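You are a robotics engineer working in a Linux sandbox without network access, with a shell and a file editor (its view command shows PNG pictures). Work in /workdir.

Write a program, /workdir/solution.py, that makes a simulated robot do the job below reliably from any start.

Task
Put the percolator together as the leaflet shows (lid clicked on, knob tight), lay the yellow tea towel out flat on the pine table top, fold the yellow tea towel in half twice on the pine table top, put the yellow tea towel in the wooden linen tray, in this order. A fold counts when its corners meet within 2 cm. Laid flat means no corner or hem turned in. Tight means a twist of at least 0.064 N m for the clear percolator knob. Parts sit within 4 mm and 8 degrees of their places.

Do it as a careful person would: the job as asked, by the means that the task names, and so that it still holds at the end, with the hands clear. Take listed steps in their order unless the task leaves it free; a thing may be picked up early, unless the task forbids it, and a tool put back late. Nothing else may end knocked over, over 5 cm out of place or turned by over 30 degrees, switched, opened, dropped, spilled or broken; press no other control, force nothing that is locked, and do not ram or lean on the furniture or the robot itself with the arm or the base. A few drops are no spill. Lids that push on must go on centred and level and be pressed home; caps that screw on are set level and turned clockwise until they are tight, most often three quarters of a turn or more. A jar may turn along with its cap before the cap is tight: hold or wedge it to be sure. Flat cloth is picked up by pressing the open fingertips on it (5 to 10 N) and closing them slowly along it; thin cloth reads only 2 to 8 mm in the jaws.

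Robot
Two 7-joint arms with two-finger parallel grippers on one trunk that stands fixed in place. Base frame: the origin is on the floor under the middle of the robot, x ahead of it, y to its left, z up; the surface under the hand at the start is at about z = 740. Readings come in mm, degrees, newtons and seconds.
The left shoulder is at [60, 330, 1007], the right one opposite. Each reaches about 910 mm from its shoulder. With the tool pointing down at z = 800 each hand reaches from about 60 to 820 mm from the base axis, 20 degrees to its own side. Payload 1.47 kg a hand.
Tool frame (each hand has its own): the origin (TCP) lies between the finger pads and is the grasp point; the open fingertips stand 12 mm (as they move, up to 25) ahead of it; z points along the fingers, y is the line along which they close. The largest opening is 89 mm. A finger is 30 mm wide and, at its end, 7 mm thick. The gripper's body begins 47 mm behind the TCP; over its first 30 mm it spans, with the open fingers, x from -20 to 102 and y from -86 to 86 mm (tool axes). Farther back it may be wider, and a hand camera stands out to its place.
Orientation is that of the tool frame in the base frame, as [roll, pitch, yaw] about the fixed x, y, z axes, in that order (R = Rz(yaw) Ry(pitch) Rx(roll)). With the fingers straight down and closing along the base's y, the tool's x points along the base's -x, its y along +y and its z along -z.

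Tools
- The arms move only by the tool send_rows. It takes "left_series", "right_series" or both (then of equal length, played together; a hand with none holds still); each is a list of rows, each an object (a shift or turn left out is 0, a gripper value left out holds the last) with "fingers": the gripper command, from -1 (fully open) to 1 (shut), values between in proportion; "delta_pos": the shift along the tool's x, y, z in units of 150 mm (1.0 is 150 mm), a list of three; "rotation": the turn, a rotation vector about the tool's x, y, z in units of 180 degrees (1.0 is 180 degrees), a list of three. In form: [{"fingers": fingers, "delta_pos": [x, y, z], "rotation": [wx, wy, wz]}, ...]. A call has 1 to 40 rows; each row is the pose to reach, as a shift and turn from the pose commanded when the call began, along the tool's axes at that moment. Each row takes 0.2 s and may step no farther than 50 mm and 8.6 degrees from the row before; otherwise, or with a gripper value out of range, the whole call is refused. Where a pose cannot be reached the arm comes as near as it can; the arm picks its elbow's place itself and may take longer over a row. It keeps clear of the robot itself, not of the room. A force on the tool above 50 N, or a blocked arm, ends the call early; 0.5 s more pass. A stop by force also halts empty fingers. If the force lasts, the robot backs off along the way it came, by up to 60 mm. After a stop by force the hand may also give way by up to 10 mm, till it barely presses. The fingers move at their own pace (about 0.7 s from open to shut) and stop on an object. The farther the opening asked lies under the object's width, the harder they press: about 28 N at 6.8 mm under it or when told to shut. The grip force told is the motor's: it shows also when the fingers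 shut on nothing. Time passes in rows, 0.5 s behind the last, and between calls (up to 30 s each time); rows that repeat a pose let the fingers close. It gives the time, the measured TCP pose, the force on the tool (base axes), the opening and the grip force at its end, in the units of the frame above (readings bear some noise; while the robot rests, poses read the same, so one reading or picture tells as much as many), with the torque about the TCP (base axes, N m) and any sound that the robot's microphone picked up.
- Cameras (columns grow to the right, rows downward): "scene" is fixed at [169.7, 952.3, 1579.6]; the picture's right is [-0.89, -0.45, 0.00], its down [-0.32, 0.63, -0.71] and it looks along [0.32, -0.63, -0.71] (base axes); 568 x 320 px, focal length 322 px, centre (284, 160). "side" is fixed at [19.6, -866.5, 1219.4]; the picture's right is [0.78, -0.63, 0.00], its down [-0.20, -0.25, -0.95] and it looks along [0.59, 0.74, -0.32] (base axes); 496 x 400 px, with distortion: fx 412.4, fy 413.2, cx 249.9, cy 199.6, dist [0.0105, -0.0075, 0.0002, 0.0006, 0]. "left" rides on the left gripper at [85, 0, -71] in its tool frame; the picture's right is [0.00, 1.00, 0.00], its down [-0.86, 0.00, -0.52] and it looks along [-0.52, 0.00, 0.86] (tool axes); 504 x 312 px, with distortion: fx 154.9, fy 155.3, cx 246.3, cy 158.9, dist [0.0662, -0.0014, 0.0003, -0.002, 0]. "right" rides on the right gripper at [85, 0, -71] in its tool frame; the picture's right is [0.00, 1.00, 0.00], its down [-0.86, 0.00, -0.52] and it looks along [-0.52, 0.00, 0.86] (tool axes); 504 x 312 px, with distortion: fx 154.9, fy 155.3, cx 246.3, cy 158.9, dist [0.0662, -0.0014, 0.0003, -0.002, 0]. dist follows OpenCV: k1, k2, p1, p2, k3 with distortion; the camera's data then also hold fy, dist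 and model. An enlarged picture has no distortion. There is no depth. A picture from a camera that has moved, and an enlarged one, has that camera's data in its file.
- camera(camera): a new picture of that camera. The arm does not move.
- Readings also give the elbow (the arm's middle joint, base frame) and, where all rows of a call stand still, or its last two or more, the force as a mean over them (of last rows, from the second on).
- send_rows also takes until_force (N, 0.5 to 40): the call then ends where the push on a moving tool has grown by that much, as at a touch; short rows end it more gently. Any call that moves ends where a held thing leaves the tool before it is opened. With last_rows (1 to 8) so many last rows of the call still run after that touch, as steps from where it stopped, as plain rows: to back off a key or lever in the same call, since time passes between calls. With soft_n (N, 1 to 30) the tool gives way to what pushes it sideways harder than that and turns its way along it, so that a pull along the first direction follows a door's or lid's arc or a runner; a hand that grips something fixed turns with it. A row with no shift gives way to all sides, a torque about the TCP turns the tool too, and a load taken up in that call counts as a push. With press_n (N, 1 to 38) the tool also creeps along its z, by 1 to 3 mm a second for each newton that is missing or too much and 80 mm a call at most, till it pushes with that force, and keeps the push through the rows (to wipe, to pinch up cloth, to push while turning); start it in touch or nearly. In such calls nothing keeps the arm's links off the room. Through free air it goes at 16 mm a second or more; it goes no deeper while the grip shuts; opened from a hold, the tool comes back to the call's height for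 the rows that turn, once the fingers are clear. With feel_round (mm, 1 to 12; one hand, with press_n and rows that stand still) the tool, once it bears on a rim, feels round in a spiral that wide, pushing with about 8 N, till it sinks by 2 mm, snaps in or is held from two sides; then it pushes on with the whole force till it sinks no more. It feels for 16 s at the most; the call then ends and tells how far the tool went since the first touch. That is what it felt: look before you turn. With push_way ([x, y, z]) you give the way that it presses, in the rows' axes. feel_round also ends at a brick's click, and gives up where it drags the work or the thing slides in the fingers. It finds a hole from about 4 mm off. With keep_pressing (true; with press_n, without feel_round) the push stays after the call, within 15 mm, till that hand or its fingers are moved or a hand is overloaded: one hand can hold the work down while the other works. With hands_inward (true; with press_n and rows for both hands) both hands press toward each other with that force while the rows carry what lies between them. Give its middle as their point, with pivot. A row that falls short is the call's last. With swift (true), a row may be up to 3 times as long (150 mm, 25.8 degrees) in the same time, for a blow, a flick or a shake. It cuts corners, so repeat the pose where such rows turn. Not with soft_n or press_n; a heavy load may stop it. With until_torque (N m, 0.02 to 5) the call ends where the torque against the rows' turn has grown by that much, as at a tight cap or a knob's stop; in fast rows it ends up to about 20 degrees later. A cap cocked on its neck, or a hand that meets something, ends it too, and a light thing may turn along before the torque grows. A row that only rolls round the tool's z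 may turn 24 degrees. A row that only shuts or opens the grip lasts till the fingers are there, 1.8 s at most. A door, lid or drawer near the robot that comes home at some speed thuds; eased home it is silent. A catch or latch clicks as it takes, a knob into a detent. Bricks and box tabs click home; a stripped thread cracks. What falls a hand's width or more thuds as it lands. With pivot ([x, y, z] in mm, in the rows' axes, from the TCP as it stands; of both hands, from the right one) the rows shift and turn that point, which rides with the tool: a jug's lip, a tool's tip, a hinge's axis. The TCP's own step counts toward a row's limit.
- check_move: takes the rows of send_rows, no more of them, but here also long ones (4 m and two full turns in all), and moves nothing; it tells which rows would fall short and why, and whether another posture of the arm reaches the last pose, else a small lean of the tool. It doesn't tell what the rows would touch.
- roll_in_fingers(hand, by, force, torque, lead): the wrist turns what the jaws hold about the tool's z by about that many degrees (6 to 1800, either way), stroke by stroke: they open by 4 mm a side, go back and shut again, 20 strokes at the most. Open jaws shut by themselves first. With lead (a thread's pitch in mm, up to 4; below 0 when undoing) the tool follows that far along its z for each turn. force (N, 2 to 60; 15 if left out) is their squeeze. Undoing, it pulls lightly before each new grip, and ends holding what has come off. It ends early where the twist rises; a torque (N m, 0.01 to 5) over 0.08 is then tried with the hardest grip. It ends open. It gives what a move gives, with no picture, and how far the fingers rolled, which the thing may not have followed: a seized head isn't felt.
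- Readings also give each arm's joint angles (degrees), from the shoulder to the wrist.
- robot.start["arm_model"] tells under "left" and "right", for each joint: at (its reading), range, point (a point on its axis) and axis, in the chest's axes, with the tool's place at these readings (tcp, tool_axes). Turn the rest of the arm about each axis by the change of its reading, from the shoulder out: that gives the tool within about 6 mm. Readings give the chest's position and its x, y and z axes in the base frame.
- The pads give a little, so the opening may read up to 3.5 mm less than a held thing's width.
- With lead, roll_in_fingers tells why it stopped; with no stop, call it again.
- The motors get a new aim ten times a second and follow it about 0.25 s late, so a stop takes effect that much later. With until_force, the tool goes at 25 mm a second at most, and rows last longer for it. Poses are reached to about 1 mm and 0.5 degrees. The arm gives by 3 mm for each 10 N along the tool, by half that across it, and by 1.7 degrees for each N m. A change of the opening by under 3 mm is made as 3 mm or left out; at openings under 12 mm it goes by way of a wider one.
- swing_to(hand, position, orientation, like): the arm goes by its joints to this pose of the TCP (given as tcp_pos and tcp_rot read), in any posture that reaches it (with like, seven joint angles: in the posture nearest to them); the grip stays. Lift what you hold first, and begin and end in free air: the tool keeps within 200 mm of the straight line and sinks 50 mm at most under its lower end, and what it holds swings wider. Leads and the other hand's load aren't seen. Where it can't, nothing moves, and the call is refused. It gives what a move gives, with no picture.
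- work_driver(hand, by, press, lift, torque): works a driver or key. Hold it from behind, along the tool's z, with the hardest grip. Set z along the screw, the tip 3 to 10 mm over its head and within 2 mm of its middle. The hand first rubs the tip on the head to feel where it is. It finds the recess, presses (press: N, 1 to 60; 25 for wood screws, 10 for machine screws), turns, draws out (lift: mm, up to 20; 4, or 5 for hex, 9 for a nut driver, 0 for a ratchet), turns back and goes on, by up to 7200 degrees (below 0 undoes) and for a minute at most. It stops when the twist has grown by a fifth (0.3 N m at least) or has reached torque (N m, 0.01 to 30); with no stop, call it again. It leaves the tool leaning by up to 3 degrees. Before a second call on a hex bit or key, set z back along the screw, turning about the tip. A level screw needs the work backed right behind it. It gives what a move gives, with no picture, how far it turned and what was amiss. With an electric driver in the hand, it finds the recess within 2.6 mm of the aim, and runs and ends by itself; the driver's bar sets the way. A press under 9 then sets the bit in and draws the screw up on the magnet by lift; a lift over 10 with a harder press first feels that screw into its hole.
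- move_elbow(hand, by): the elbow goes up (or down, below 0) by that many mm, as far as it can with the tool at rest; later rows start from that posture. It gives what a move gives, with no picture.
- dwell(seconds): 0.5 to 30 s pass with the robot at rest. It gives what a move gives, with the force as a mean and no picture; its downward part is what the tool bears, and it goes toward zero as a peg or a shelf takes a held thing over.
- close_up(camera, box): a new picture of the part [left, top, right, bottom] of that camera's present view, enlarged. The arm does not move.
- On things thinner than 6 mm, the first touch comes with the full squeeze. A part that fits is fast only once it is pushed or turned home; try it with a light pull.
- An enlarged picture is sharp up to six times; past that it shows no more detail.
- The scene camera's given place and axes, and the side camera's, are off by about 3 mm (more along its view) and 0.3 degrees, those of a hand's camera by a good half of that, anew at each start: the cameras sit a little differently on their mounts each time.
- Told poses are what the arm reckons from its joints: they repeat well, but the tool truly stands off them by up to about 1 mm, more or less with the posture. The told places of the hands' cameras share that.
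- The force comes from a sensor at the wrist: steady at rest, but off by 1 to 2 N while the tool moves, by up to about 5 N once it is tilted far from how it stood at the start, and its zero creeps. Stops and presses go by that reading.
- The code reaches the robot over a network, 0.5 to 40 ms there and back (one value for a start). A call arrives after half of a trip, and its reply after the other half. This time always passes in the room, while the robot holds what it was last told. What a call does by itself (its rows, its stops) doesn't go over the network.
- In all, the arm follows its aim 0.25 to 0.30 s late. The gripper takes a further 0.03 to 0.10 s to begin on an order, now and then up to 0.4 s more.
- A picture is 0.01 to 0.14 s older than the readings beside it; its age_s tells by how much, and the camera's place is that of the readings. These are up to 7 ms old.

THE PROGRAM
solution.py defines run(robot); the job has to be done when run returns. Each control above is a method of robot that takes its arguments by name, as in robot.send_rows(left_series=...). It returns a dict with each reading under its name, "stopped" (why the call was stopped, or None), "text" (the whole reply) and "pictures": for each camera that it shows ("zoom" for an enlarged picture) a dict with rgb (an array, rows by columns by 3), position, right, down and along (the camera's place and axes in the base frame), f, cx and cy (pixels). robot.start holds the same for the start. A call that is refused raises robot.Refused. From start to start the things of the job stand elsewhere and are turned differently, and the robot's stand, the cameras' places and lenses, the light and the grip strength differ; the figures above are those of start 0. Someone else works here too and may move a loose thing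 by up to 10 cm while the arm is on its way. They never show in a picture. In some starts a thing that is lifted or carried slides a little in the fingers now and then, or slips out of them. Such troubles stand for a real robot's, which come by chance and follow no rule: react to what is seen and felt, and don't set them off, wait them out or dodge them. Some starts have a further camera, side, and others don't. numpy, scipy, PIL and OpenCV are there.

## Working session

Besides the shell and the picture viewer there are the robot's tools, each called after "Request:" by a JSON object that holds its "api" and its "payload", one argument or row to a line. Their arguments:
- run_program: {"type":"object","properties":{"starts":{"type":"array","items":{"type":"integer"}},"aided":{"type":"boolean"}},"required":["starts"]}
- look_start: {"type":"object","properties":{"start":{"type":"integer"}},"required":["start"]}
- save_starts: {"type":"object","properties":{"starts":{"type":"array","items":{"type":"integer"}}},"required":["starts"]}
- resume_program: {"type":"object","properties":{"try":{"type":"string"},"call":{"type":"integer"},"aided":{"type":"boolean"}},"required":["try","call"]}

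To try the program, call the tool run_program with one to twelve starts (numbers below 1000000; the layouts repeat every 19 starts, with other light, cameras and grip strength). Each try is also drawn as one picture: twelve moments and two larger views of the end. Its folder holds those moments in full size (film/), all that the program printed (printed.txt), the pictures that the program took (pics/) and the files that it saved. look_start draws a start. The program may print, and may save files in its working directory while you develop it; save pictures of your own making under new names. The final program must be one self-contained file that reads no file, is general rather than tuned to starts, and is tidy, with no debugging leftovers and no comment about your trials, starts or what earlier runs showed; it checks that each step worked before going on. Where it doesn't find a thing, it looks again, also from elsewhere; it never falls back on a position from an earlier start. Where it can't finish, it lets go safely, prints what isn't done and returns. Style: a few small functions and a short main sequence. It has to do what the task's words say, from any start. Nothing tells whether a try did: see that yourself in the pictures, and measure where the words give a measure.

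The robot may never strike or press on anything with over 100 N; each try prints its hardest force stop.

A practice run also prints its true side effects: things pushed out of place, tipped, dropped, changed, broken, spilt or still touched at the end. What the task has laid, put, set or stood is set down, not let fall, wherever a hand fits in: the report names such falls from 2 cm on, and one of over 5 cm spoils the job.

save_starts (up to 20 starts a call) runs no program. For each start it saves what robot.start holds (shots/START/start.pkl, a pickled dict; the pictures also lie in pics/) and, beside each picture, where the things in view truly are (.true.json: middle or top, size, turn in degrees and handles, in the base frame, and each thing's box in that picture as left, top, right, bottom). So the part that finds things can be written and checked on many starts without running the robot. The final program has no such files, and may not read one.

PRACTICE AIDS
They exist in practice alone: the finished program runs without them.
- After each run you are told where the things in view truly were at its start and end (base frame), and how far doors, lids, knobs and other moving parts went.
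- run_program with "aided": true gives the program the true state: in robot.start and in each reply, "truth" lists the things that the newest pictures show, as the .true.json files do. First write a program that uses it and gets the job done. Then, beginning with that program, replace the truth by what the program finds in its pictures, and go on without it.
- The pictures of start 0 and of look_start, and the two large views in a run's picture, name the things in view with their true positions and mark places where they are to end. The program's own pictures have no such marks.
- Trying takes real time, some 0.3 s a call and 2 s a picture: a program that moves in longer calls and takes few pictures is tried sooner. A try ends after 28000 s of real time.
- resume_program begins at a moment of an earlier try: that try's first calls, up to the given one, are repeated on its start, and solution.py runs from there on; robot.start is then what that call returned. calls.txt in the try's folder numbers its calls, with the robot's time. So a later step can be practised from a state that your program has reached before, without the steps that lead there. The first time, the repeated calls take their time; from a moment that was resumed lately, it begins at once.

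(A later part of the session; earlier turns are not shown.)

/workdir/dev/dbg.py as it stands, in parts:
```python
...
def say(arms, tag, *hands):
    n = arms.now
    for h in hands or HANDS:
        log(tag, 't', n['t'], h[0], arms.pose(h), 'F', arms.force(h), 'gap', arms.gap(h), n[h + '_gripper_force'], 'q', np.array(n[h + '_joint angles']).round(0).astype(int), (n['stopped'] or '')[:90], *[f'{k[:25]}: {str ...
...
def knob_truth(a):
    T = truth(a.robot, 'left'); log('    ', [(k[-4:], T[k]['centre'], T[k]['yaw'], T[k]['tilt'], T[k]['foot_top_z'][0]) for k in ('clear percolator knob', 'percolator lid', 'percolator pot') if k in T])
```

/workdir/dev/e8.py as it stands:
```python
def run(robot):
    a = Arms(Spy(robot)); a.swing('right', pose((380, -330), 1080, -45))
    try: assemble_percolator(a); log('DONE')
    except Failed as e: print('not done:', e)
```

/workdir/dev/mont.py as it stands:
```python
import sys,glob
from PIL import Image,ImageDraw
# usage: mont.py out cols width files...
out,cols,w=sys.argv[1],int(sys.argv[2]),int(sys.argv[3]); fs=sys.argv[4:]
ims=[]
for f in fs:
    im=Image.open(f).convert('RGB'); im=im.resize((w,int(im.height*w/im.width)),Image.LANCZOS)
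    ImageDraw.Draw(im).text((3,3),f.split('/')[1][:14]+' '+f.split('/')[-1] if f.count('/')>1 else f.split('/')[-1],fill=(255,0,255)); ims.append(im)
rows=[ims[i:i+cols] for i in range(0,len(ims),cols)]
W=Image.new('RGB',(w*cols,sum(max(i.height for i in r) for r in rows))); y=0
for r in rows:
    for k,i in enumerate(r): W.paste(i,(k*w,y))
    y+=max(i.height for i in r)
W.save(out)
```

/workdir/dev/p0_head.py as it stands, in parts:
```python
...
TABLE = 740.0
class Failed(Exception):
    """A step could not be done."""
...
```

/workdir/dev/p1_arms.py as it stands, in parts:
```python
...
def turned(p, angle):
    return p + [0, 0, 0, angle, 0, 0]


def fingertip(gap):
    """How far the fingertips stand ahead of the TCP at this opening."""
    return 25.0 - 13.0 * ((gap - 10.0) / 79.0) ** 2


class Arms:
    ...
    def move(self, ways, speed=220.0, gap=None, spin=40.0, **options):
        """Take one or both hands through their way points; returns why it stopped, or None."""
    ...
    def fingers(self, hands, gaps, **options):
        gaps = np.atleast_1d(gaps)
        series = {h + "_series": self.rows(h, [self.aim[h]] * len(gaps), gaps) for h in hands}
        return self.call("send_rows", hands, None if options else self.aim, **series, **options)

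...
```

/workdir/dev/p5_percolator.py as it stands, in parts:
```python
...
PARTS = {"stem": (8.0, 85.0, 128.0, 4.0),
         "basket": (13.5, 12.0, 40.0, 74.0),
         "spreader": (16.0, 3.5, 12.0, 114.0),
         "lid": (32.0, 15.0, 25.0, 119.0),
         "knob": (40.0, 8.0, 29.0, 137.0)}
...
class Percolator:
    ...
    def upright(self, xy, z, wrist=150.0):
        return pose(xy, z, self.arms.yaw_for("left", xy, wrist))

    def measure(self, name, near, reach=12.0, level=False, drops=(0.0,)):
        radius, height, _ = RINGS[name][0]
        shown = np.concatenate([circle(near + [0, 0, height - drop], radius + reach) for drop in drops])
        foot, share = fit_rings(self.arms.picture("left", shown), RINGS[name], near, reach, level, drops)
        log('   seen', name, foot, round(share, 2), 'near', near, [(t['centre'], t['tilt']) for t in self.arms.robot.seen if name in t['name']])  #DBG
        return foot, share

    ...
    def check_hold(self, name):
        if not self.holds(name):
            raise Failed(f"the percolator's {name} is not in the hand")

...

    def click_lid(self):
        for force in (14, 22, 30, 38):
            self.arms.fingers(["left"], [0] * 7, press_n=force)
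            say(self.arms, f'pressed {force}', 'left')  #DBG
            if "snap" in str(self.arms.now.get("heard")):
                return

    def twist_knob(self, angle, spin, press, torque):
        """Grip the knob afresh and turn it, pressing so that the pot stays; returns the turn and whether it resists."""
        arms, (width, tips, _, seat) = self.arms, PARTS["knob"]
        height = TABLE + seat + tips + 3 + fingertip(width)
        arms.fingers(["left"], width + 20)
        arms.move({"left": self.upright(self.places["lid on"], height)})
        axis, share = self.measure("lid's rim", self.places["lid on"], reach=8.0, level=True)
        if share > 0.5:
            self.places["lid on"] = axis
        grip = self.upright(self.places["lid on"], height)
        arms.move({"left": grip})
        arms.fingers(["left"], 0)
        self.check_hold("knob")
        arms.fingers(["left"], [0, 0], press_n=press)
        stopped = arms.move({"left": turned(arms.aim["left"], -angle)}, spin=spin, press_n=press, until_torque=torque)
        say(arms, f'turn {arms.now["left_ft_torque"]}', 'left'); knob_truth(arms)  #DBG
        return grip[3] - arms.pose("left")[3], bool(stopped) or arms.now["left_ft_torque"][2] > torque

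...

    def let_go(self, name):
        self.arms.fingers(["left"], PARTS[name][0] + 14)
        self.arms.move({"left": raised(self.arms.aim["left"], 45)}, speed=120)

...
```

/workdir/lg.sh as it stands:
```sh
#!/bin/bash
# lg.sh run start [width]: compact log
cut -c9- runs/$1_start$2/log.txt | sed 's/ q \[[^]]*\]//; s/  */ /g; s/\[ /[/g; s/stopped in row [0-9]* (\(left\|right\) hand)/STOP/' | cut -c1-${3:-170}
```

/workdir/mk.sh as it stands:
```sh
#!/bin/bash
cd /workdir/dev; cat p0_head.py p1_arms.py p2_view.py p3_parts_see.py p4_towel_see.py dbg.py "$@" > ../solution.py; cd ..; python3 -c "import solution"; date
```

Request:
{"api": "resume_program", "payload": {
  "try": "014_start13",
  "call": 198,
  "aided": true
}}

```text
start 13: the program ran to its end; ended at 263 s after 41 calls; force stops 0; side effects: perk knob is still touched; picture: runs/015_start13/film.png
truly, at the start (base frame, mm): percolator pot middle [539.0, 284.0, 802.0], turned 103.0 degrees; pump stem middle [396.0, 270.0, 808.0], turned -95.0 degrees; grounds basket middle [401.0, 363.0, 764.0], turned -95.0 degrees; spreader plate middle [288.0, 294.0, 750.0], turned -95.0 degrees; percolator lid middle [302.0, 418.0, 756.0], turned -95.0 degrees; clear percolator knob middle [412.0, 451.0, 758.0], turned -95.0 degrees; yellow tea towel middle [446.0, 49.0, 768.0], its own corners [[354.0, -13.0, 741.0], [435.0, 108.0, 741.0], [387.0, 149.0, 741.0], [505.0, -71.0, 741.0]], 21% lying open; pine table top top [620.0, 48.0, 740.0], turned 90.0 degrees; linen box top [421.0, -290.0, 746.0], turned -97.0 degrees; wooden linen tray middle [421.0, -290.0, 762.0], turned -97.0 degrees; percolator leaflet middle [720.0, 48.0, 873.0], turned -90.0 degrees; draining tray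 middle [346.0, 364.0, 746.0], turned -95.0 degrees
truly, at the end (base frame, mm): percolator pot middle [556.0, 275.0, 802.0], turned 75.0 degrees; pump stem middle [554.0, 265.0, 808.0], turned -119.0 degrees; grounds basket middle [554.0, 265.0, 834.0], turned -135.0 degrees; spreader plate middle [554.0, 265.0, 860.0], turned -116.0 degrees; percolator lid middle [553.0, 266.0, 872.0], turned -150.0 degrees; clear percolator knob middle [553.0, 266.0, 887.0], turned 31.0 degrees; yellow tea towel middle [446.0, 49.0, 768.0], its own corners [[354.0, -13.0, 741.0], [435.0, 108.0, 741.0], [387.0, 149.0, 741.0], [505.0, -71.0, 741.0]], 21% lying open; pine table top top [620.0, 48.0, 740.0], turned 90.0 degrees; linen box top [421.0, -290.0, 746.0], turned -97.0 degrees; draining tray middle [346.0, 364.0, 746.0], turned -95.0 degrees; percolator leaflet middle [720.0, 48.0, 873.0], turned -90.0 degrees; wooden linen tray middle [421.0, -290.0, 762.0], turned -97.0 degrees; swivel spout middle [650.0, 605.0, 792.0], turned -90.0 degrees; pump leaflet middle [929.0, 273.0, 873.0], turned -90.0 degrees; spout rest middle [653.0, 605.0, 763.0], turned -90.0 degrees
```

```bash
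cd /workdir; ./lg.sh 015 13 200 | sed 's/, 872.0\]//; s/(. pot.*//' | paste - - | cut -c1-260
```

```text
 [('knob', [544.0, 268.0, 887.0], 68.0, 0, 872.0), (' lid', [544.0, 268.0, -124.0, 0, 859.0), 	turn [-0.21, 0.33, 0.02] t 236.2 l [546.2 270.1 910.7 320. 0.3 -0.1] F [-3.4 3. 17.4] gap 37.2 28.1 
 [('knob', [547.0, 268.0, 887.0], 65.0, 0, 872.0), (' lid', [547.0, 268.0, -127.0, 0, 859.0), 	turn [-0.21, 0.4, 0.07] t 238.4 l [546.7 270. 910.6 317.1 0.4 -0.2] F [-2.4 2.6 18.5] gap 37.2 28.3 
 [('knob', [547.0, 268.0, 887.0], 62.0, 0, 872.0), (' lid', [547.0, 268.0, -128.0, 0, 859.0), 	turn [-0.19, 0.43, 0.11] t 240.6 l [547.1 269.9 910.6 314.2 0.5 -0.2] F [-1.5 2.5 18.3] gap 37.2 28.1 
 [('knob', [548.0, 268.0, 887.0], 59.0, 0, 872.0), (' lid', [548.0, 268.0, -128.0, 0, 859.0), 	turn [-0.21, 0.43, 0.09] t 242.8 l [547.3 269.6 910.6 311.3 0.6 -0.3] F [0.2 2.8 17.6] gap 37.2 28.1 
 [('knob', [548.0, 268.0, 887.0], 57.0, 0, 872.0), (' lid', [548.0, 268.0, -128.0, 0, 859.0), 	turn [-0.16, 0.25, 0.13] t 245.1 l [547.6 269.4 910.5 308.2 0.6 -0.4] F [1.2 2. 16.7] gap 37.2 27.8 
 [('knob', [548.0, 268.0, 887.0], 53.0, 0, 872.0), (' lid', [548.0, 268.0, -129.0, 0, 859.0), 	turn [-0.1, 0.25, 0.25] t 247.3 l [548. 268.5 910.4 305.4 0.5 -0.4] F [-1.3 0.3 19.3] gap 37.2 28.0 
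 [('knob', [548.0, 267.0, 887.0], 51.0, 0, 872.0), (' lid', [548.0, 267.0, -131.0, 0, 859.0), 	turn [-0.15, 0.44, 0.43] t 249.5 l [549. 268. 910.4 302.6 0.7 -0.5] F [-2.2 -0.3 26.3] gap 37.2 27.5 
 [('knob', [550.0, 266.0, 887.0], 48.0, 0, 872.0), (' lid', [550.0, 266.0, -133.0, 0, 859.0), 	turn [-0.28, 0.4, 0.4] t 251.7 l [549.4 267.1 910.4 299.5 0.7 -0.5] F [0.3 -0.6 25.1] gap 37.2 28.1 
 [('knob', [550.0, 265.0, 887.0], 45.0, 0, 872.0), (' lid', [550.0, 265.0, -136.0, 0, 859.0), 	turn [-0.23, 0.39, 0.41] t 253.9 l [549.7 266.9 910.3 296.5 0.8 -0.5] F [0.5 -1.9 25.2] gap 37.2 27.6 
 [('knob', [550.0, 265.0, 887.0], 42.0, 0, 872.0), (' lid', [550.0, 265.0, -139.0, 0, 859.0), 	turn [-0.16, 0.41, 0.54] t 256.1 l [550.6 267.2 910.1 293.8 1.4 -0.2] F [-2.9 -0.9 34.5] gap 37.6 28.4 
 [('knob', [551.0, 265.0, 887.0], 40.0, 0, 872.0), (' lid', [551.0, 265.0, -142.0, 0, 859.0), 	turn [-0.15, 0.36, 0.6] t 258.3 l [551.4 267.1 910.1 290.9 1.6 -0.2] F [-2.6 -0.6 35.9] gap 37.6 27.7 
 [('knob', [552.0, 265.0, 887.0], 37.0, 0, 872.0), (' lid', [552.0, 265.0, -144.0, 0, 859.0), 	turn [-0.07, 0.2, 0.57] t 260.5 l [551.8 267.2 910. 288.1 1.6 -0.2] F [-2.9 -0.3 36.7] gap 37.6 27.4 
 [('knob', [553.0, 265.0, 887.0], 34.0, 0, 872.0), (' lid', [553.0, 265.0, -147.0, 0, 859.0), 	turn [-0.05, 0.22, 0.56] t 262.7 l [552.5 267.5 909.8 285. 1.8 -0.4] F [-0.5 0.1 36.1] gap 37.6 28.1 
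 [('knob', [553.0, 266.0, 887.0], 31.0, 0, 872.0), (' lid', [553.0, 266.0, -150.0, 0, 859.0), 	
```

```bash
cd /workdir/dev; python3 - <<'EOF'
s=open('p5_percolator.py').read()
a=s.index('    def twist_knob(self'); b=s.index('    def let_go(self, name):')
s=s[:a]+'''    def regrip_knob(self):
        arms, (width, tips, _, seat) = self.arms, PARTS["knob"]
        height = TABLE + seat + tips + 3 + fingertip(width)
        arms.fingers(["left"], width + 20)
        arms.move({"left": self.upright(self.places["lid on"], height)})
        axis, share = self.measure("lid's rim", self.places["lid on"], reach=8.0, level=True)
        if share > 0.5:
            self.places["lid on"] = axis
        arms.move({"left": self.upright(self.places["lid on"], height)})
        arms.fingers(["left"], 0)
        self.check_hold("knob")

    def twist(self, angle, spin, press, **options):
        """Turn clockwise, pressing down so that the pot stays; returns the turn that was made."""
        arms = self.arms
        arms.fingers(["left"], [0, 0], press_n=press)
        yaw = arms.aim["left"][3]
        arms.move({"left": turned(arms.aim["left"], -angle)}, spin=spin, press_n=press, **options)
        say(arms, f'turn {arms.now["left_ft_torque"]}', 'left'); knob_truth(arms)  #DBG
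        return yaw - arms.aim["left"][3]

    def is_tight(self):
        """Draw the knob on in small turns, and read the twist at rest."""
        for _ in range(4):
            self.twist(3.0, spin=8, press=22)
            if self.arms.now["left_ft_torque"][2] > 0.22:
                return True
        return False

    def screw_knob(self):
        total = 0.0
        for _ in range(20):
            self.regrip_knob()
            total += self.twist(75.0, spin=25, press=14, until_torque=0.14)
            if (self.arms.now["stopped"] or self.arms.now["left_ft_torque"][2] > 0.12) and self.is_tight():
                if total > 250:
                    return
                total += self.twist(-30.0, spin=25, press=14)
        raise Failed("the percolator's knob did not get tight")

'''+s[b:]
s=s.replace('''    def click_lid(self):''','''    def click_lid(self):''')
open('p5_percolator.py','w').write(s)
EOF
cd ..; ./mk.sh p5_percolator.py e8.py
```

```text
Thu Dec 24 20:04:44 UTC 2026
```

Request:
{"api": "run_program", "payload": {
  "starts": [1,3,14,15,16,17,18,9],
  "aided": true
}}

```text
start 1: the program ran to its end; ended at 250 s after 199 calls; force stops 0; side effects: none; picture: runs/016_start1/film.png
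truly, at the start (base frame, mm): percolator pot middle [595.0, 433.0, 802.0], turned -15.0 degrees; pump stem middle [396.0, 311.0, 808.0], turned -94.0 degrees; grounds basket middle [398.0, 404.0, 764.0], turned -94.0 degrees; spreader plate middle [287.0, 333.0, 750.0], turned -94.0 degrees; percolator lid middle [298.0, 458.0, 756.0], turned -94.0 degrees; clear percolator knob middle [407.0, 493.0, 758.0], turned -94.0 degrees; yellow tea towel middle [445.0, 68.0, 768.0], its own corners [[354.0, 23.0, 741.0], [444.0, 116.0, 741.0], [386.0, 158.0, 741.0], [504.0, -56.0, 741.0]], 21% lying open; linen box top [448.0, -256.0, 746.0], turned -82.0 degrees; percolator leaflet middle [660.0, 111.0, 873.0], turned -95.0 degrees; draining tray middle [343.0, 405.0, 746.0], turned -94.0 degrees; wooden linen tray middle [448.0, -256.0, 762.0], turned -82.0 degrees
truly, at the end (base frame, mm): percolator pot middle [612.0, 455.0, 802.0], turned -38.0 degrees; pump stem middle [605.0, 461.0, 808.0], turned -101.0 degrees; grounds basket middle [605.0, 461.0, 834.0], turned -117.0 degrees; spreader plate middle [606.0, 461.0, 860.0], turned -106.0 degrees; percolator lid middle [605.0, 461.0, 872.0], turned -133.0 degrees; clear percolator knob middle [605.0, 461.0, 887.0], turned 51.0 degrees; yellow tea towel middle [445.0, 68.0, 768.0], its own corners [[354.0, 23.0, 741.0], [444.0, 116.0, 741.0], [386.0, 158.0, 741.0], [504.0, -56.0, 741.0]], 21% lying open; pine table top top [620.0, 98.0, 740.0], turned 90.0 degrees; linen box top [448.0, -256.0, 746.0], turned -82.0 degrees; swivel spout middle [650.0, 655.0, 792.0], turned -90.0 degrees; spout rest middle [653.0, 655.0, 763.0], turned -90.0 degrees; draining tray middle [343.0, 405.0, 746.0], turned -94.0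 degrees; wooden linen tray middle [448.0, -256.0, 762.0], turned -82.0 degrees; nylon bearing ring middle [555.0, 755.0, 744.0], turned -90.0 degrees; pump leaflet middle [929.0, 322.0, 873.0], turned -90.0 degrees; percolator leaflet middle [660.0, 111.0, 873.0], turned -95.0 degrees

start 3: the program ran to its end; ended at 248 s after 202 calls; force stops 0; side effects: none; picture: runs/016_start3/film.png
truly, at the start (base frame, mm): percolator pot middle [641.0, 378.0, 802.0], turned 130.0 degrees; pump stem middle [479.0, 236.0, 808.0], turned -80.0 degrees; grounds basket middle [460.0, 328.0, 764.0], turned -80.0 degrees; spreader plate middle [368.0, 232.0, 750.0], turned -80.0 degrees; percolator lid middle [350.0, 356.0, 756.0], turned -80.0 degrees; clear percolator knob middle [448.0, 416.0, 758.0], turned -80.0 degrees; yellow tea towel middle [508.0, -11.0, 766.0], its own corners [[423.0, -80.0, 741.0], [499.0, 39.0, 741.0], [454.0, 68.0, 761.0], [606.0, -95.0, 741.0]], 20% lying open; pine table top top [670.0, -2.0, 740.0], turned 90.0 degrees; linen box top [453.0, -307.0, 746.0], turned -97.0 degrees; draining tray middle [406.0, 315.0, 746.0], turned -80.0 degrees
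truly, at the end (base frame, mm): percolator pot middle [664.0, 392.0, 802.0], turned 122.0 degrees; pump stem middle [670.0, 383.0, 808.0], turned -70.0 degrees; grounds basket middle [670.0, 384.0, 834.0], turned -84.0 degrees; spreader plate middle [671.0, 383.0, 860.0], turned -67.0 degrees; percolator lid middle [670.0, 384.0, 872.0], turned -86.0 degrees; clear percolator knob middle [670.0, 384.0, 887.0], turned 88.0 degrees; yellow tea towel middle [508.0, -11.0, 766.0], its own corners [[423.0, -80.0, 741.0], [499.0, 39.0, 741.0], [454.0, 68.0, 761.0], [606.0, -95.0, 741.0]], 20% lying open; pine table top top [670.0, -2.0, 740.0], turned 90.0 degrees; linen box top [453.0, -307.0, 746.0], turned -97.0 degrees; swivel spout middle [700.0, 555.0, 792.0], turned -90.0 degrees; spout rest middle [703.0, 555.0, 763.0], turned -90.0 degrees; draining tray middle [406.0, 315.0, 746.0], turned -80.0 degrees; wooden linen tray middle [453.0, -307.0, 762.0], turned -97.0 degrees; nylon bearing ring middle [605.0, 655.0, 744.0], turned -90.0 degrees; blue index button middle [685.0, 665.0, 745.0], turned -90.0 degrees; pump leaflet middle [979.0, 223.0, 873.0], turned -90.0 degrees

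start 14: the program ran to its end; ended at 248 s after 215 calls; force stops 0; side effects: none; picture: runs/016_start14/film.png
truly, at the start (base frame, mm): percolator pot middle [592.0, 458.0, 802.0], turned -95.0 degrees; pump stem middle [425.0, 320.0, 808.0], turned -97.0 degrees; grounds basket middle [433.0, 412.0, 764.0], turned -97.0 degrees; spreader plate middle [318.0, 348.0, 750.0], turned -97.0 degrees; percolator lid middle [336.0, 471.0, 756.0], turned -97.0 degrees; clear percolator knob middle [447.0, 500.0, 758.0], turned -97.0 degrees; yellow tea towel middle [423.0, 42.0, 767.0], its own corners [[333.0, -22.0, 741.0], [399.0, 74.0, 741.0], [370.0, 124.0, 741.0], [503.0, -60.0, 741.0]], 20% lying open; pine table top top [620.0, 98.0, 740.0], turned 90.0 degrees; linen box top [430.0, -255.0, 746.0], turned -97.0 degrees; percolator leaflet middle [670.0, 143.0, 873.0], turned -80.0 degrees; wooden linen tray middle [430.0, -255.0, 762.0], turned -97.0 degrees; draining tray middle [378.0, 416.0, 746.0], turned -97.0 degrees
truly, at the end (base frame, mm): percolator pot middle [627.0, 457.0, 802.0], turned -113.0 degrees; pump stem middle [632.0, 466.0, 808.0], turned -99.0 degrees; grounds basket middle [632.0, 466.0, 834.0], turned -114.0 degrees; spreader plate middle [632.0, 466.0, 860.0], turned -107.0 degrees; percolator lid middle [631.0, 466.0, 872.0], turned -128.0 degrees; clear percolator knob middle [631.0, 466.0, 887.0], turned 57.0 degrees; yellow tea towel middle [423.0, 42.0, 767.0], its own corners [[333.0, -22.0, 741.0], [399.0, 74.0, 741.0], [370.0, 124.0, 741.0], [503.0, -60.0, 741.0]], 20% lying open; pine table top top [620.0, 98.0, 740.0], turned 90.0 degrees; linen box top [430.0, -255.0, 746.0], turned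 -97.0 degrees; swivel spout middle [650.0, 655.0, 792.0], turned -90.0 degrees; spout rest middle [653.0, 655.0, 763.0], turned -90.0 degrees; draining tray middle [378.0, 416.0, 746.0], turned -97.0 degrees; wooden linen tray middle [430.0, -255.0, 762.0], turned -97.0 degrees; percolator leaflet middle [670.0, 143.0, 873.0], turned -80.0 degrees; pump leaflet middle [929.0, 322.0, 873.0], turned -90.0 degrees; nylon bearing ring middle [555.0, 755.0, 744.0], turned -90.0 degrees

start 15: the program ran to its end; ended at 233 s after 200 calls; force stops 0; side effects: none; picture: runs/016_start15/film.png
truly, at the start (base frame, mm): percolator pot middle [606.0, 266.0, 802.0], turned 86.0 degrees; pump stem middle [476.0, 191.0, 808.0], turned -81.0 degrees; grounds basket middle [458.0, 283.0, 764.0], turned -81.0 degrees; spreader plate middle [365.0, 188.0, 750.0], turned -81.0 degrees; percolator lid middle [349.0, 312.0, 756.0], turned -81.0 degrees; clear percolator knob middle [447.0, 371.0, 758.0], turned -81.0 degrees; yellow tea towel middle [463.0, -31.0, 768.0], its own corners [[381.0, -100.0, 741.0], [449.0, 25.0, 741.0], [402.0, 39.0, 741.0], [544.0, -154.0, 741.0]], 23% lying open; pine table top top [670.0, -2.0, 740.0], turned 90.0 degrees; linen box top [463.0, -290.0, 746.0], turned -79.0 degrees; draining tray middle [405.0, 271.0, 746.0], turned -81.0 degrees; wooden linen tray middle [463.0, -290.0, 762.0], turned -79.0 degrees
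truly, at the end (base frame, mm): percolator pot middle [628.0, 271.0, 802.0], turned 66.0 degrees; pump stem middle [625.0, 262.0, 808.0], turned -90.0 degrees; grounds basket middle [625.0, 262.0, 834.0], turned -101.0 degrees; spreader plate middle [625.0, 262.0, 860.0], turned -83.0 degrees; percolator lid middle [624.0, 262.0, 872.0], turned -104.0 degrees; clear percolator knob middle [624.0, 262.0, 887.0], turned 66.0 degrees; yellow tea towel middle [463.0, -31.0, 768.0], its own corners [[381.0, -100.0, 741.0], [449.0, 25.0, 741.0], [402.0, 39.0, 741.0], [544.0, -154.0, 741.0]], 23% lying open; pine table top top [670.0, -2.0, 740.0], turned 90.0 degrees; linen box top [463.0, -290.0, 746.0], turned -79.0 degrees; draining tray middle [405.0, 271.0, 746.0], turned -81.0 degrees; percolator leaflet middle [770.0, -2.0, 873.0], turned -90.0 degrees; swivel spout middle [700.0, 555.0, 792.0], turned -90.0 degrees; wooden linen tray middle [463.0, -290.0, 762.0], turned -79.0 degrees; spout rest middle [703.0, 555.0, 763.0], turned -90.0 degrees; pump leaflet middle [979.0, 223.0, 873.0], turned -90.0 degrees; nylon bearing ring middle [605.0, 655.0, 744.0], turned -90.0 degrees

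start 16: the program ran to its end; ended at 239 s after 201 calls; force stops 0; side effects: none; picture: runs/016_start16/film.png
truly, at the start (base frame, mm): percolator pot middle [595.0, 311.0, 802.0], turned -80.0 degrees; pump stem middle [407.0, 248.0, 808.0], turned -87.0 degrees; grounds basket middle [400.0, 340.0, 764.0], turned -87.0 degrees; spreader plate middle [297.0, 257.0, 750.0], turned -87.0 degrees; percolator lid middle [295.0, 382.0, 756.0], turned -87.0 degrees; clear percolator knob middle [398.0, 429.0, 758.0], turned -87.0 degrees; yellow tea towel middle [385.0, -25.0, 768.0], its own corners [[306.0, -89.0, 741.0], [376.0, 28.0, 741.0], [331.0, 61.0, 741.0], [475.0, -124.0, 741.0]], 21% lying open; pine table top top [620.0, -2.0, 740.0], turned 90.0 degrees; linen box top [416.0, -283.0, 746.0], turned -116.0 degrees; draining tray middle [345.0, 335.0, 746.0], turned -87.0 degrees; wooden linen tray middle [416.0, -283.0, 762.0], turned -116.0 degrees; percolator leaflet middle [720.0, -2.0, 873.0], turned -90.0 degrees
truly, at the end (base frame, mm): percolator pot middle [608.0, 311.0, 802.0], turned -103.0 degrees; pump stem middle [611.0, 321.0, 808.0], turned -94.0 degrees; grounds basket middle [611.0, 321.0, 834.0], turned -114.0 degrees; spreader plate middle [611.0, 321.0, 860.0], turned -95.0 degrees; percolator lid middle [610.0, 320.0, 872.0], turned -128.0 degrees; clear percolator knob middle [610.0, 320.0, 887.0], turned 50.0 degrees; yellow tea towel middle [385.0, -25.0, 768.0], its own corners [[306.0, -89.0, 741.0], [376.0, 28.0, 741.0], [331.0, 61.0, 741.0], [475.0, -124.0, 741.0]], 21% lying open; pine table top top [620.0, -2.0, 740.0], turned 90.0 degrees; linen box top [416.0, -283.0, 746.0], turned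 -116.0 degrees; swivel spout middle [650.0, 555.0, 792.0], turned -90.0 degrees; spout rest middle [653.0, 555.0, 763.0], turned -90.0 degrees; draining tray middle [345.0, 335.0, 746.0], turned -87.0 degrees; wooden linen tray middle [416.0, -283.0, 762.0], turned -116.0 degrees; pump leaflet middle [929.0, 223.0, 873.0], turned -90.0 degrees; percolator leaflet middle [720.0, -2.0, 873.0], turned -90.0 degrees

start 17: the program ran to its end; ended at 227 s after 198 calls; force stops 0; side effects: none; picture: runs/016_start17/film.png
truly, at the start (base frame, mm): percolator pot middle [551.0, 424.0, 802.0], turned -40.0 degrees; pump stem middle [396.0, 291.0, 808.0], turned -89.0 degrees; grounds basket middle [392.0, 384.0, 764.0], turned -89.0 degrees; spreader plate middle [286.0, 305.0, 750.0], turned -89.0 degrees; percolator lid middle [289.0, 430.0, 756.0], turned -89.0 degrees; clear percolator knob middle [395.0, 473.0, 758.0], turned -89.0 degrees; yellow tea towel middle [483.0, 62.0, 767.0], its own corners [[384.0, 20.0, 741.0], [481.0, 116.0, 741.0], [457.0, 159.0, 759.0], [541.0, -46.0, 741.0]], 22% lying open; pine table top top [620.0, 48.0, 740.0], turned 90.0 degrees; linen box top [386.0, -236.0, 746.0], turned -96.0 degrees; wooden linen tray middle [386.0, -236.0, 762.0], turned -96.0 degrees; draining tray middle [337.0, 380.0, 746.0], turned -89.0 degrees; percolator leaflet middle [696.0, 47.0, 873.0], turned -93.0 degrees
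truly, at the end (base frame, mm): percolator pot middle [566.0, 428.0, 802.0], turned -55.0 degrees; pump stem middle [561.0, 436.0, 808.0], turned -86.0 degrees; grounds basket middle [561.0, 436.0, 834.0], turned -101.0 degrees; spreader plate middle [562.0, 436.0, 860.0], turned -86.0 degrees; percolator lid middle [561.0, 436.0, 872.0], turned -113.0 degrees; clear percolator knob middle [561.0, 436.0, 887.0], turned 63.0 degrees; yellow tea towel middle [483.0, 62.0, 767.0], its own corners [[384.0, 20.0, 741.0], [481.0, 116.0, 741.0], [457.0, 159.0, 759.0], [541.0, -46.0, 741.0]], 22% lying open; pine table top top [620.0, 48.0, 740.0], turned 90.0 degrees; linen box top [386.0, -236.0, 746.0], turned -96.0 degrees; swivel spout middle [650.0, 605.0, 792.0], turned -90.0 degrees; spout rest middle [653.0, 605.0, 763.0], turned -90.0 degrees; draining tray middle [337.0, 380.0, 746.0], turned -89.0 degrees; nylon bearing ring middle [555.0, 705.0, 744.0], turned -90.0 degrees; wooden linen tray middle [386.0, -236.0, 762.0], turned -96.0 degrees; blue index button middle [635.0, 715.0, 745.0], turned -90.0 degrees; nylon bearing ring middle [555.0, 780.0, 744.0], turned -90.0 degrees

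start 18: the program ran to its end; ended at 240 s after 212 calls; force stops 0; side effects: none; picture: runs/016_start18/film.png
truly, at the start (base frame, mm): percolator pot middle [590.0, 469.0, 802.0], turned -137.0 degrees; pump stem middle [403.0, 316.0, 808.0], turned -89.0 degrees; grounds basket middle [398.0, 409.0, 764.0], turned -89.0 degrees; spreader plate middle [293.0, 329.0, 750.0], turned -89.0 degrees; percolator lid middle [295.0, 454.0, 756.0], turned -89.0 degrees; clear percolator knob middle [400.0, 498.0, 758.0], turned -89.0 degrees; yellow tea towel middle [401.0, 71.0, 765.0], its own corners [[308.0, 19.0, 741.0], [395.0, 129.0, 741.0], [334.0, 159.0, 741.0], [500.0, -21.0, 741.0]], 21% lying open; linen box top [378.0, -229.0, 746.0], turned -92.0 degrees; draining tray middle [344.0, 405.0, 746.0], turned -89.0 degrees; percolator leaflet middle [667.0, 105.0, 873.0], turned -82.0 degrees; swivel spout middle [650.0, 655.0, 792.0], turned -90.0 degrees; wooden linen tray middle [378.0, -229.0, 762.0], turned -92.0 degrees; spout rest middle [653.0, 655.0, 763.0], turned -90.0 degrees
truly, at the end (base frame, mm): percolator pot middle [605.0, 483.0, 802.0], turned -156.0 degrees; pump stem middle [614.0, 487.0, 808.0], turned -91.0 degrees; grounds basket middle [614.0, 487.0, 834.0], turned -106.0 degrees; spreader plate middle [614.0, 487.0, 860.0], turned -91.0 degrees; percolator lid middle [614.0, 487.0, 872.0], turned -121.0 degrees; clear percolator knob middle [614.0, 487.0, 887.0], turned 61.0 degrees; yellow tea towel middle [401.0, 71.0, 765.0], its own corners [[308.0, 19.0, 741.0], [395.0, 129.0, 741.0], [334.0, 159.0, 741.0], [500.0, -21.0, 741.0]], 21% lying open; pine table top top [620.0, 98.0, 740.0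], turned 90.0 degrees; linen box top [378.0, -229.0, 746.0], turned -92.0 degrees; swivel spout middle [650.0, 655.0, 792.0], turned -90.0 degrees; spout rest middle [653.0, 655.0, 763.0], turned -90.0 degrees; nylon bearing ring middle [555.0, 755.0, 744.0], turned -90.0 degrees; blue index button middle [635.0, 765.0, 745.0], turned -90.0 degrees; draining tray middle [344.0, 405.0, 746.0], turned -89.0 degrees; wooden linen tray middle [378.0, -229.0, 762.0], turned -92.0 degrees; pump leaflet middle [929.0, 323.0, 873.0], turned -90.0 degrees

start 9: the program ran to its end; ended at 237 s after 204 calls; force stops 0; side effects: none; picture: runs/016_start9/film.png
truly, at the start (base frame, mm): percolator pot middle [585.0, 344.0, 802.0], turned 6.0 degrees; pump stem middle [401.0, 196.0, 808.0], turned -99.0 degrees; grounds basket middle [413.0, 288.0, 764.0], turned -99.0 degrees; spreader plate middle [295.0, 229.0, 750.0], turned -99.0 degrees; percolator lid middle [319.0, 351.0, 756.0], turned -99.0 degrees; clear percolator knob middle [430.0, 376.0, 758.0], turned -99.0 degrees; yellow tea towel middle [461.0, 15.0, 769.0], its own corners [[373.0, -44.0, 741.0], [462.0, 75.0, 741.0], [404.0, 115.0, 743.0], [535.0, -88.0, 741.0]], 20% lying open; pine table top top [620.0, -2.0, 740.0], turned 90.0 degrees; linen box top [409.0, -358.0, 746.0], turned -88.0 degrees; draining tray middle [358.0, 294.0, 746.0], turned -99.0 degrees; percolator leaflet middle [676.0, 32.0, 873.0], turned -93.0 degrees; swivel spout middle [650.0, 555.0, 792.0], turned -90.0 degrees; spout rest middle [653.0, 555.0, 763.0], turned -90.0 degrees; wooden linen tray middle [409.0, -358.0, 762.0], turned -88.0 degrees
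truly, at the end (base frame, mm): percolator pot middle [602.0, 348.0, 802.0], turned -17.0 degrees; pump stem middle [593.0, 350.0, 808.0], turned -100.0 degrees; grounds basket middle [594.0, 350.0, 834.0], turned -115.0 degrees; spreader plate middle [593.0, 350.0, 860.0], turned -98.0 degrees; percolator lid middle [593.0, 351.0, 872.0], turned -126.0 degrees; clear percolator knob middle [593.0, 351.0, 887.0], turned 52.0 degrees; yellow tea towel middle [461.0, 15.0, 769.0], its own corners [[373.0, -44.0, 741.0], [462.0, 75.0, 741.0], [404.0, 115.0, 743.0], [535.0, -88.0, 741.0]], 20% lying open; pine table top top [620.0, -2.0, 740.0], turned 90.0 degrees; linen box top [409.0, -358.0, 746.0], turned -88.0 degrees; swivel spout middle [650.0, 555.0, 792.0], turned -90.0 degrees; spout rest middle [653.0, 555.0, 763.0], turned -90.0 degrees; draining tray middle [358.0, 294.0, 746.0], turned -99.0 degrees; wooden linen tray middle [409.0, -358.0, 762.0], turned -88.0 degrees; percolator leaflet middle [676.0, 32.0, 873.0], turned -93.0 degrees; nylon bearing ring middle [555.0, 655.0, 744.0], turned -90.0 degrees; pump leaflet middle [929.0, 223.0, 873.0], turned -90.0 degrees
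```

```bash
cd /workdir; for s in 1 14; do ./lg.sh 016 $s 200 | grep -A1 "^ *turn\|^turn" | grep -v "^--" | sed "s/ t [0-9.]* l / /; s/\[('knob', //; s/, 0, 87..0), (' lid',.*(' pot',//; s/, 0, 740.0)\]//; s/STOP.*/STOP/" | paste - - | cut -c1-200; done; grep -l TROUBLE runs/016*/log.txt; grep -h "TROUBLE" runs/016*/log.txt;  grep -h "down \[" runs/016*/log.txt | awk '{print $0}' | sed 's/.*down/down/; s/ t .*//' | paste - - - - - 
```

```text
turn [-0.07, 0.33, 0.01] [588.6 440.7 912.2 266.9 0.1 -0. ] F [-5.1 -1.2 15.2] gap 38.7 26.4 	 [589.0, 440.0, 891.0], 180.0 [598.0, 438.0, 802.0], -10.0
turn [0.0, 0.22, 0.02] [590. 442.7 911.8 267. 0.1 0.4] F [-3.5 0.8 13.7] gap 38.7 27.2 	 [590.0, 443.0, 890.0], 104.0 [600.0, 440.0, 802.0], -13.0
turn [-0.07, 0.32, 0.02] [591.5 445.1 911.1 266.9 0.2 0.1] F [-1.6 -0.3 14.1] gap 38.5 27.1 	 [592.0, 444.0, 889.0], 29.0 [601.0, 442.0, 802.0], -14.0
turn [-0.02, 0.36, 0.02] [593.8 447.4 910.6 267.6 0.3 0.1] F [-2.1 0.5 13.2] gap 38.7 27.2 	 [594.0, 447.0, 889.0], -45.0 [604.0, 444.0, 802.0], -19.0
turn [0.0, 0.27, 0.02] [595.5 449.7 909.9 267.8 0.2 0.2] F [-4.8 -0.9 13.2] gap 38.7 27.2 	 [596.0, 450.0, 888.0], -120.0 [605.0, 446.0, 802.0], -21.0
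turn [-0.03, 0.16, 0.02] [597.4 453.9 910.5 267.6 0.1 0.1] F [-5.9 0.5 15.6] gap 37.7 27.2 	 [598.0, 454.0, 888.0], 166.0 [606.0, 449.0, 803.0], -26.0
turn [0.0, 0.32, 0.01] [598.8 455.7 911. 268.6 -0.1 0.2] F [-3.5 0.1 13.4] gap 37.7 27.4 	 [599.0, 455.0, 887.0], 91.0 [608.0, 451.0, 802.0], -29.0
turn [0.06, 0.05, 0.0] [601. 460.8 910.6 305.6 0.5 0.3] F [-0.7 -0.4 0.2] gap 37.7 27.8 STOP	 [602.0, 460.0, 887.0], 53.0 [610.0, 454.0, 802.0], -35.0
turn [-0.25, 0.45, 0.26] [603.9 461.8 910.6 303.2 0.8 0.3] F [-3.8 -0.4 21.3] gap 37.7 28.1 	 [605.0, 461.0, 887.0], 51.0 [613.0, 455.0, 802.0], -38.0
turn [-0.02, 0.13, 0.02] [618.6 468.3 912.5 269.2 0.4 0.4] F [-0.3 1.5 14.8] gap 38.8 26.9 	 [619.0, 467.0, 891.0], 179.0 [618.0, 458.0, 802.0], -98.0
turn [0.07, 0.25, 0.01] [619.4 468.1 911.9 268.8 0.2 -0. ] F [0.3 1.1 12.7] gap 38.4 25.9 	 [619.0, 467.0, 890.0], 103.0 [618.0, 457.0, 802.0], -98.0
turn [0.01, 0.23, 0.01] [619.6 468.6 911.2 268.9 0.3 0.4] F [-0.1 2.7 14. ] gap 38.8 26.4 	 [620.0, 467.0, 889.0], 29.0 [618.0, 458.0, 802.0], -98.0
turn [0.05, 0.21, 0.01] [619.9 468.4 910.8 268.6 0.2 -0. ] F [1.9 2.8 12.2] gap 38.8 27.3 	 [620.0, 466.0, 889.0], -46.0 [619.0, 457.0, 802.0], -98.0
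turn [0.03, 0.3, 0.01] [620.6 467.8 910.2 268.8 0.4 0.4] F [1.6 2.8 13.5] gap 38.4 27.7 	 [621.0, 466.0, 888.0], -122.0 [619.0, 457.0, 802.0], -100.0
turn [0.01, 0.26, 0.0] [622.5 468.2 910.7 268.9 0.4 0.3] F [1.5 2.9 13.4] gap 38.0 27.5 	 [623.0, 466.0, 888.0], 164.0 [621.0, 457.0, 803.0], -102.0
turn [0.0, 0.27, 0.04] [623.2 468.3 910.5 268.9 0.1 0.1] F [-0.5 2.1 13.4] gap 38.0 28.1 	 [623.0, 467.0, 887.0], 89.0 [621.0, 458.0, 802.0], -103.0
turn [-0.09, 0.09, -0.04] [624.9 465.9 910.6 316.8 0.4 -0.5] F [-0.8 0.4 1.4] gap 37.6 27.9 STOP	 [626.0, 465.0, 887.0], 62.0 [623.0, 455.0, 802.0], -108.0
turn [-0.27, 0.5, 0.21] [627.8 467.3 910.8 314.5 0.7 -0.7] F [-3.6 -1.4 21.2] gap 37.6 27.6 	 [629.0, 466.0, 887.0], 60.0 [626.0, 457.0, 802.0], -110.0
turn [-0.37, 0.52, 0.33] [629.2 467.5 910.5 311.4 1. -0.8] F [-2.3 -0.7 22.1] gap 37.6 27.8 	 [631.0, 466.0, 887.0], 57.0 [627.0, 457.0, 802.0], -113.0
runs/016_start18/log.txt
[   75] TROUBLE the spreader is no longer where it was
down [   0.7    0.3 -109.8] high 1.0	down [  0.2   1.  -36.3] high -0.0	down [ -0.3   1.  -26.6] high 1.0	down [  0.3   0.9 -39.5] high 1.6	down [  0.    0.  -31.7] high 4.5
down [   0.1   -0.9 -109.3] high 1.0	down [ -1.5  -1.2 -36.9] high 0.3	down [ -1.5  -0.5 -27.3] high 0.6	down [  0.   -1.2 -39.4] high 1.3	down [  0.    0.  -30.4] high -0.1
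down [  0.    0.  -30.4] high -0.1	down [   0.1    0.5 -108.2] high 2.3	down [  0.3   0.9 -36.6] high 0.7	down [ -0.7   1.3 -27.1] high 0.8	down [  0.1   1.3 -39.2] high 2.0
down [  0.    0.  -31.6] high -0.5	down [   0.5   -0.2 -108.7] high 2.5	down [ -0.5  -0.4 -37. ] high 0.4	down [ -1.6   0.2 -26.6] high 2.0	down [ -0.3  -0.4 -39.4] high 1.9
down [  0.    0.  -31.5] high -0.3	down [   0.3   -1.4 -108.1] high 2.2	down [ -1.   -0.9 -36.5] high 0.3	down [ -1.9  -0.5 -26.8] high 1.1	down [ -1.   -0.8 -39.4] high 2.2
down [  0.    0.  -30.5] high -0.1	down [   0.5   -0.6 -109.6] high 1.4	down [ -0.7   0.1 -36.7] high 0.2	down [ -0.9  -0.1 -27.5] high 0.7	down [ -0.5  -0.4 -39.2] high 1.6
down [  0.    0.  -31.8] high -0.5	down [   1.3    1.2 -110.5] high 1.1	down [  0.2   1.5 -37.1] high -0.1	down [  0.3   1.6 -27.6] high 0.8	down [  0.1   1.6 -39.2] high 1.8
down [  0.    0.  -30.9] high 5.0	down [   0.6   -0.1 -109.2] high 1.3	down [ -0.8   0.3 -35.8] high 0.5	down [ -1.7   1.4 -26.8] high 1.0	down [ -0.6   0.7 -39. ] high 1.8
down [  0.    0.  -31.3] high -0.1				
```

```bash
cd /workdir/dev; python3 - <<'EOF'
s=open('p5_percolator.py').read()
s=s.replace('''    def regrip_knob(self):
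''','''    def regrip_knob(self, stand):
        """Grip the knob afresh, a little toward the pot's first stand so that the pot does not wander."""
''')
s=s.replace('''        if share > 0.5:
            self.places["lid on"] = axis
        arms.move({"left": self.upright(self.places["lid on"], height)})
''','''        axis = self.places["lid on"] = axis if share > 0.5 else self.places["lid on"]
        arms.move({"left": self.upright(axis + np.clip(0.4 * (stand - axis), -2.5, 2.5), height)})
''')
s=s.replace('''        total = 0.0
        for _ in range(20):
            self.regrip_knob()
''','''        total, stand = 0.0, self.places["lid on"]
        for _ in range(20):
            self.regrip_knob(stand)
''')
open('p5_percolator.py','w').write(s)
EOF
cd ..; ls runs/006_start0 runs/006_start0/pics | head -80; cat runs/006_start0/log.txt | cut -c1-220 | head -50
```

```text
runs/006_start0:
calls.txt
film
film.png
log.txt
p01_heap.png
p02_first.png
p03_second.png
p04_tips.png
p05_laid.png
pics
printed.txt
solution.py

runs/006_start0/pics:
000_left.json
000_left.png
000_right.json
000_right.png
000_scene.json
000_scene.png
000_side.json
000_side.png
003_right.json
003_right.png
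004_left.json
004_left.png
007_right.json
007_right.png
018_right.json
018_right.png
019_zoom.json
019_zoom.png
029_scene.json
029_scene.png
030_side.json
030_side.png
031_zoom.json
031_zoom.png
038_right.json
038_right.png
039_zoom.json
039_zoom.png
048_scene.json
048_scene.png
049_side.json
049_side.png
050_zoom.json
050_zoom.png
054_left.json
054_left.png
055_zoom.json
055_zoom.png
064_scene.json
064_scene.png
065_side.json
065_side.png
066_zoom.json
066_zoom.png
072_left.json
072_left.png
073_zoom.json
073_zoom.png
082_scene.json
082_scene.png
083_side.json
083_side.png
084_zoom.json
084_zoom.png
091_right.json
091_right.png
092_zoom.json
092_zoom.png
[   15] zone [ 265.  -245.3] [673.5 274.7]
[   20] corners [[411, -12, 741], [472, 118, 741], [432, 136, 741], [575, -47, 741], [21, 828, 0]]
[   21] heap area 0.221 [([410, 21], 18, 88), ([411, -1], -5, 67), ([448, -30], 86, 117), ([571, -44], 91, 127), ([607, -27], 152, 97), ([618, 82], -166, 100), ([564, 166], -134, 95), ([430, 142], -9, 53), ([397, 82], -9
[   27] touch t 33.0 r [ 562.8    8.2  761.  -130.7   -0.2    0.1] F [ 0.4 -0.2  1. ] gap 70.3 0.1 q [ 28  41   7  93  -6  46 -12] 
[   42] shut t 39.3 r [ 564.5    9.8  767.  -130.6    0.2    0.5] F [-0.1  0.5  6.8] gap 3.1 7.7 q [ 28  41   7  93  -6  46 -12] 
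[   45] lift t 40.5 r [ 562.1    8.1  785.8 -130.7   -0.     0.3] F [ 0.7  0.  -0.2] gap 3.1 7.8 q [ 28  38   7  94  -6  48 -12] 
[   60] hang t 47.4 r [ 471.2  186.5 1310.3  -44.9   34.    43.1] F [ 0.2 -0.1 -0.1] gap 3.1 7.2 q [ 29   5  24  82  -4  38 -82] 
[   61] towel [[542, 221, 1025], [508, 214, 848], [497, 162, 983], [518, 197, 1289]] open 0.11 top 1312.0
[   77] trailed t 53.2 r [ 468.2 -186.8  800.7  -45.    -0.1    0.1] F [0.4 0.  0. ] gap 3.1 7.8 q [  14   10    5  136   -1   34 -115] 
[   86] corners [[571, -104, 741], [507, 133, 741], [501, 7, 742], [526, -185, 778], [34, 794, 0]]
[   87] first area 0.358 [([382, -95], 35, 83), ([444, -181], 27, 133), ([550, -218], 145, 93), ([569, -108], 170, 148), ([574, 106], -164, 146), ([536, 157], -98, 93)]
[   93] touch t 63.5 r [531.7 131.5 765.7  -8.5  -0.1  -0.1] F [ 0.5 -0.1  2.2] gap 50.0 0.5 q [  35   52   14   74  -13   55 -120] 
[  107] shut t 69.8 r [533.5 132.2 767.4  -8.8   0.1  -0. ] F [ 0.4 -0.8  6.8] gap 3.8 7.1 q [  35   52   14   74  -13   56 -120] 
[  112] lift t 71.8 r [531.4 131.1 786.   -8.8  -0.3  -0.2] F [ 0.1  0.2 -0.1] gap 3.5 5.4 q [  35   50   14   74  -13   58 -120] 
[  126] hang t 77.2 r [ 466.4  183.5 1310.2  -44.3   34.2   43.4] F [ 0.8  0.5 -0.2] gap 3.5 5.8 q [ 32   4  20  84  -2  37 -83] 
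[  127] towel [[525, 184, 910], [491, 221, 1270], [438, 266, 1081], [429, 174, 859]] open 0.11 top 1312.0
[  139] trailed t 81.7 r [ 466.1 -205.  1038.6  -45.2   19.     6. ] F [ 0.4  0.5 -0.2] gap 3.5 5.4 q [  22  -26   -4  136   -2   49 -116] 
[  146] corners [[523, -70, 743], [486, -192, 984], [399, -127, 792], [401, -26, 744], [18, 1027, 0]]
[  146] second area 0.001 [([433, -25], -159, 327), ([452, -25], -6, 340), ([431, -22], 170, 344)]
[  155] touch t 90.3 l [405.7 -18.  765.2  80.8  -0.2   0. ] F [0.1 0.6 1.1] gap 50.0 0.2 q [ 30  24  15 124 -11  34 -46] 
[  160] shut t 92.6 l [407.5 -19.5 766.5  81.1   0.3  -0.5] F [ 0.5 -0.1  7.4] gap 2.1 27.4 q [ 30  24  15 124 -11  33 -46] 
[  162] lift t 93.8 l [405.4 -17.6 787.4  81.1  -0.   -0.2] F [-0.1  0.2 -0.1] gap 2.1 28.0 q [ 29  21  16 124  -9  36 -47] 
[  172] up t 97.5 l [ 450.2  147.9 1059.3   20.     0.1    0.4] F [-0.2 -0.1  0.3] gap 2.1 28.3 q [  17  -10    8  112    1   78 -136] 
[  172] up t 97.5 r [ 449.7 -120.1 1059.9  -20.1    0.1    0.3] F [-0.1  0.  -0.6] gap 3.5 6.0 q [  29   -7   -1  110    0   77 -132] 
[  184] taut t 102.6 l [ 449.8  249.  1060.2   20.    -0.3   -0. ] F [-0.4 -1.8 -0.1] gap 2.1 27.5 q [  12  -16    0  118    0   78 -148] stopped in row 23 (right hand): the force on the tool changed by as much as was as
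[  184] taut t 102.6 r [ 449.4 -219.5 1060.3  -20.2   -0.1   -0.2] F [ 0.6  1.8 -0.6] gap 3.5 6.1 q [  24  -14   -7  117   -2   78 -142] stopped in row 23 (right hand): the force on the tool changed by as much as was ask
[  185] towel [[417, 67, 786], [461, -189, 1011], [389, -67, 863], [431, 243, 1035]] open 0.25 top 1052.0
[  186] diagonal 468.50018143006093
[  200] laid t 108.9 l [610.4 240.6 773.   19.8   0.2  -0.2] F [-0.1 -0.9  0.4] gap 2.1 27.7 q [  10   32   -1  108    1   40 -152] 
[  200] laid t 108.9 r [ 609.6 -212.2  773.2  -20.1   -0.1    0. ] F [0.2 1.9 1.5] gap 3.5 6.1 q [  18   33   -7  106    6   42 -152] 
[  211] corners [[350, 49, 741], [611, -181, 757], [413, -57, 741], [613, 235, 741], [56, 771, 0]]
[  212] tips area 0.599 [([351, 48], -3, 89), ([573, -225], 113, 63), ([640, -201], 156, 21), ([664, 142], -165, 129), ([663, 167], 173, 118), ([623, 236], -107, 87)]
[  221] touch t 119.4 l [376.5  46.1 764.9  86.1   0.4  -0.2] F [0.  0.1 0.6] gap 50.0 0.4 q [ 25  14  16 139  -9  27 -46] 
[  227] shut t 122.3 l [378.2  44.9 765.9  86.2   0.7  -0.1] F [ 0.5 -0.2  7.4] gap 0.0 22.7 q [ 25  14  16 138  -9  28 -45] 
[  229] lift t 123.5 l [376.5  46.5 787.4  86.1   0.4   0.1] F [-0.4 -0.2  0. ] gap 0.0 22.6 q [ 24  11  18 138  -7  31 -47] 
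[  237] up t 126.9 l [ 450.3  150.1 1130.    89.8   -0.2   -0.2] F [-0.3  0.2  0.1] gap 0.0 22.5 q [ 15  -8   8  99   1  89 -67] 
[  237] up t 126.9 r [ 448.7 -121.5 1129.5  -20.1    0.    -0.2] F [ 1.1  0.1 -1.2] gap 3.5 5.7 q [  26   -6    2   97    0   89 -132] 
[  244] taut t 130.6 l [ 449.   230.2 1130.    90.     0.    -0.1] F [-0.1  0.1  0.5] gap 0.0 22.7 q [ 12 -14   2 104   1  89 -76] 
[  244] taut t 130.6 r [ 449.3 -199.9 1130.1  -20.1   -0.    -0.1] F [ 0.6  0.  -0.5] gap 3.5 5.5 q [  23  -12   -4  103   -1   89 -141] 
[  245] towel [[382, -244, 741], [459, -185, 1068], [353, -191, 881], [558, -20, 741]] open 0.17 top 1121.0
[  246] edge 430.1001162520187
[  263] laid t 137.3 l [621.  226.9 770.3 135.1  -0.    0.3] F [-0.4  0.3  0.2] gap 0.0 22.7 q [  2  34  10 104  -9  42 -29] 
[  263] laid t 137.3 r [ 621.3 -194.2  770.8  -44.7   -0.     0.4] F [-0.3  0.4  2.6] gap 3.5 5.6 q [  16   35   -3  102    3   43 -124] 
[  271] corners [[409, -236, 741], [622, -188, 741], [386, -170, 776], [488, -88, 741], [26, 800, 0]]
[  272] laid area 0.273 [([357, -251], 48, 136), ([407, -281], 85, 103), ([644, -231], 150, 93), ([632, -175], -144, 134), ([607, -149], -103, 106), ([484, -77], -140, 66), ([325, -132], -27, 130)]
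```

```bash
cd /workdir; python3 dev/mont.py m0.png 5 320 runs/006_start0/p0*.png runs/006_start1/p0*.png runs/006_start4/p0*.png runs/006_start7/p0*.png; cat dev/e4.py; grep -n "" runs/006_start4/calls.txt | tail -3
```

```text
def run(robot):
    a = Arms(robot); z = clear_table(a, robot)
    spread(a, z)
72:72 144.3 s send_rows
73:73 144.3 s camera
74:74 144.3 s close_up
```

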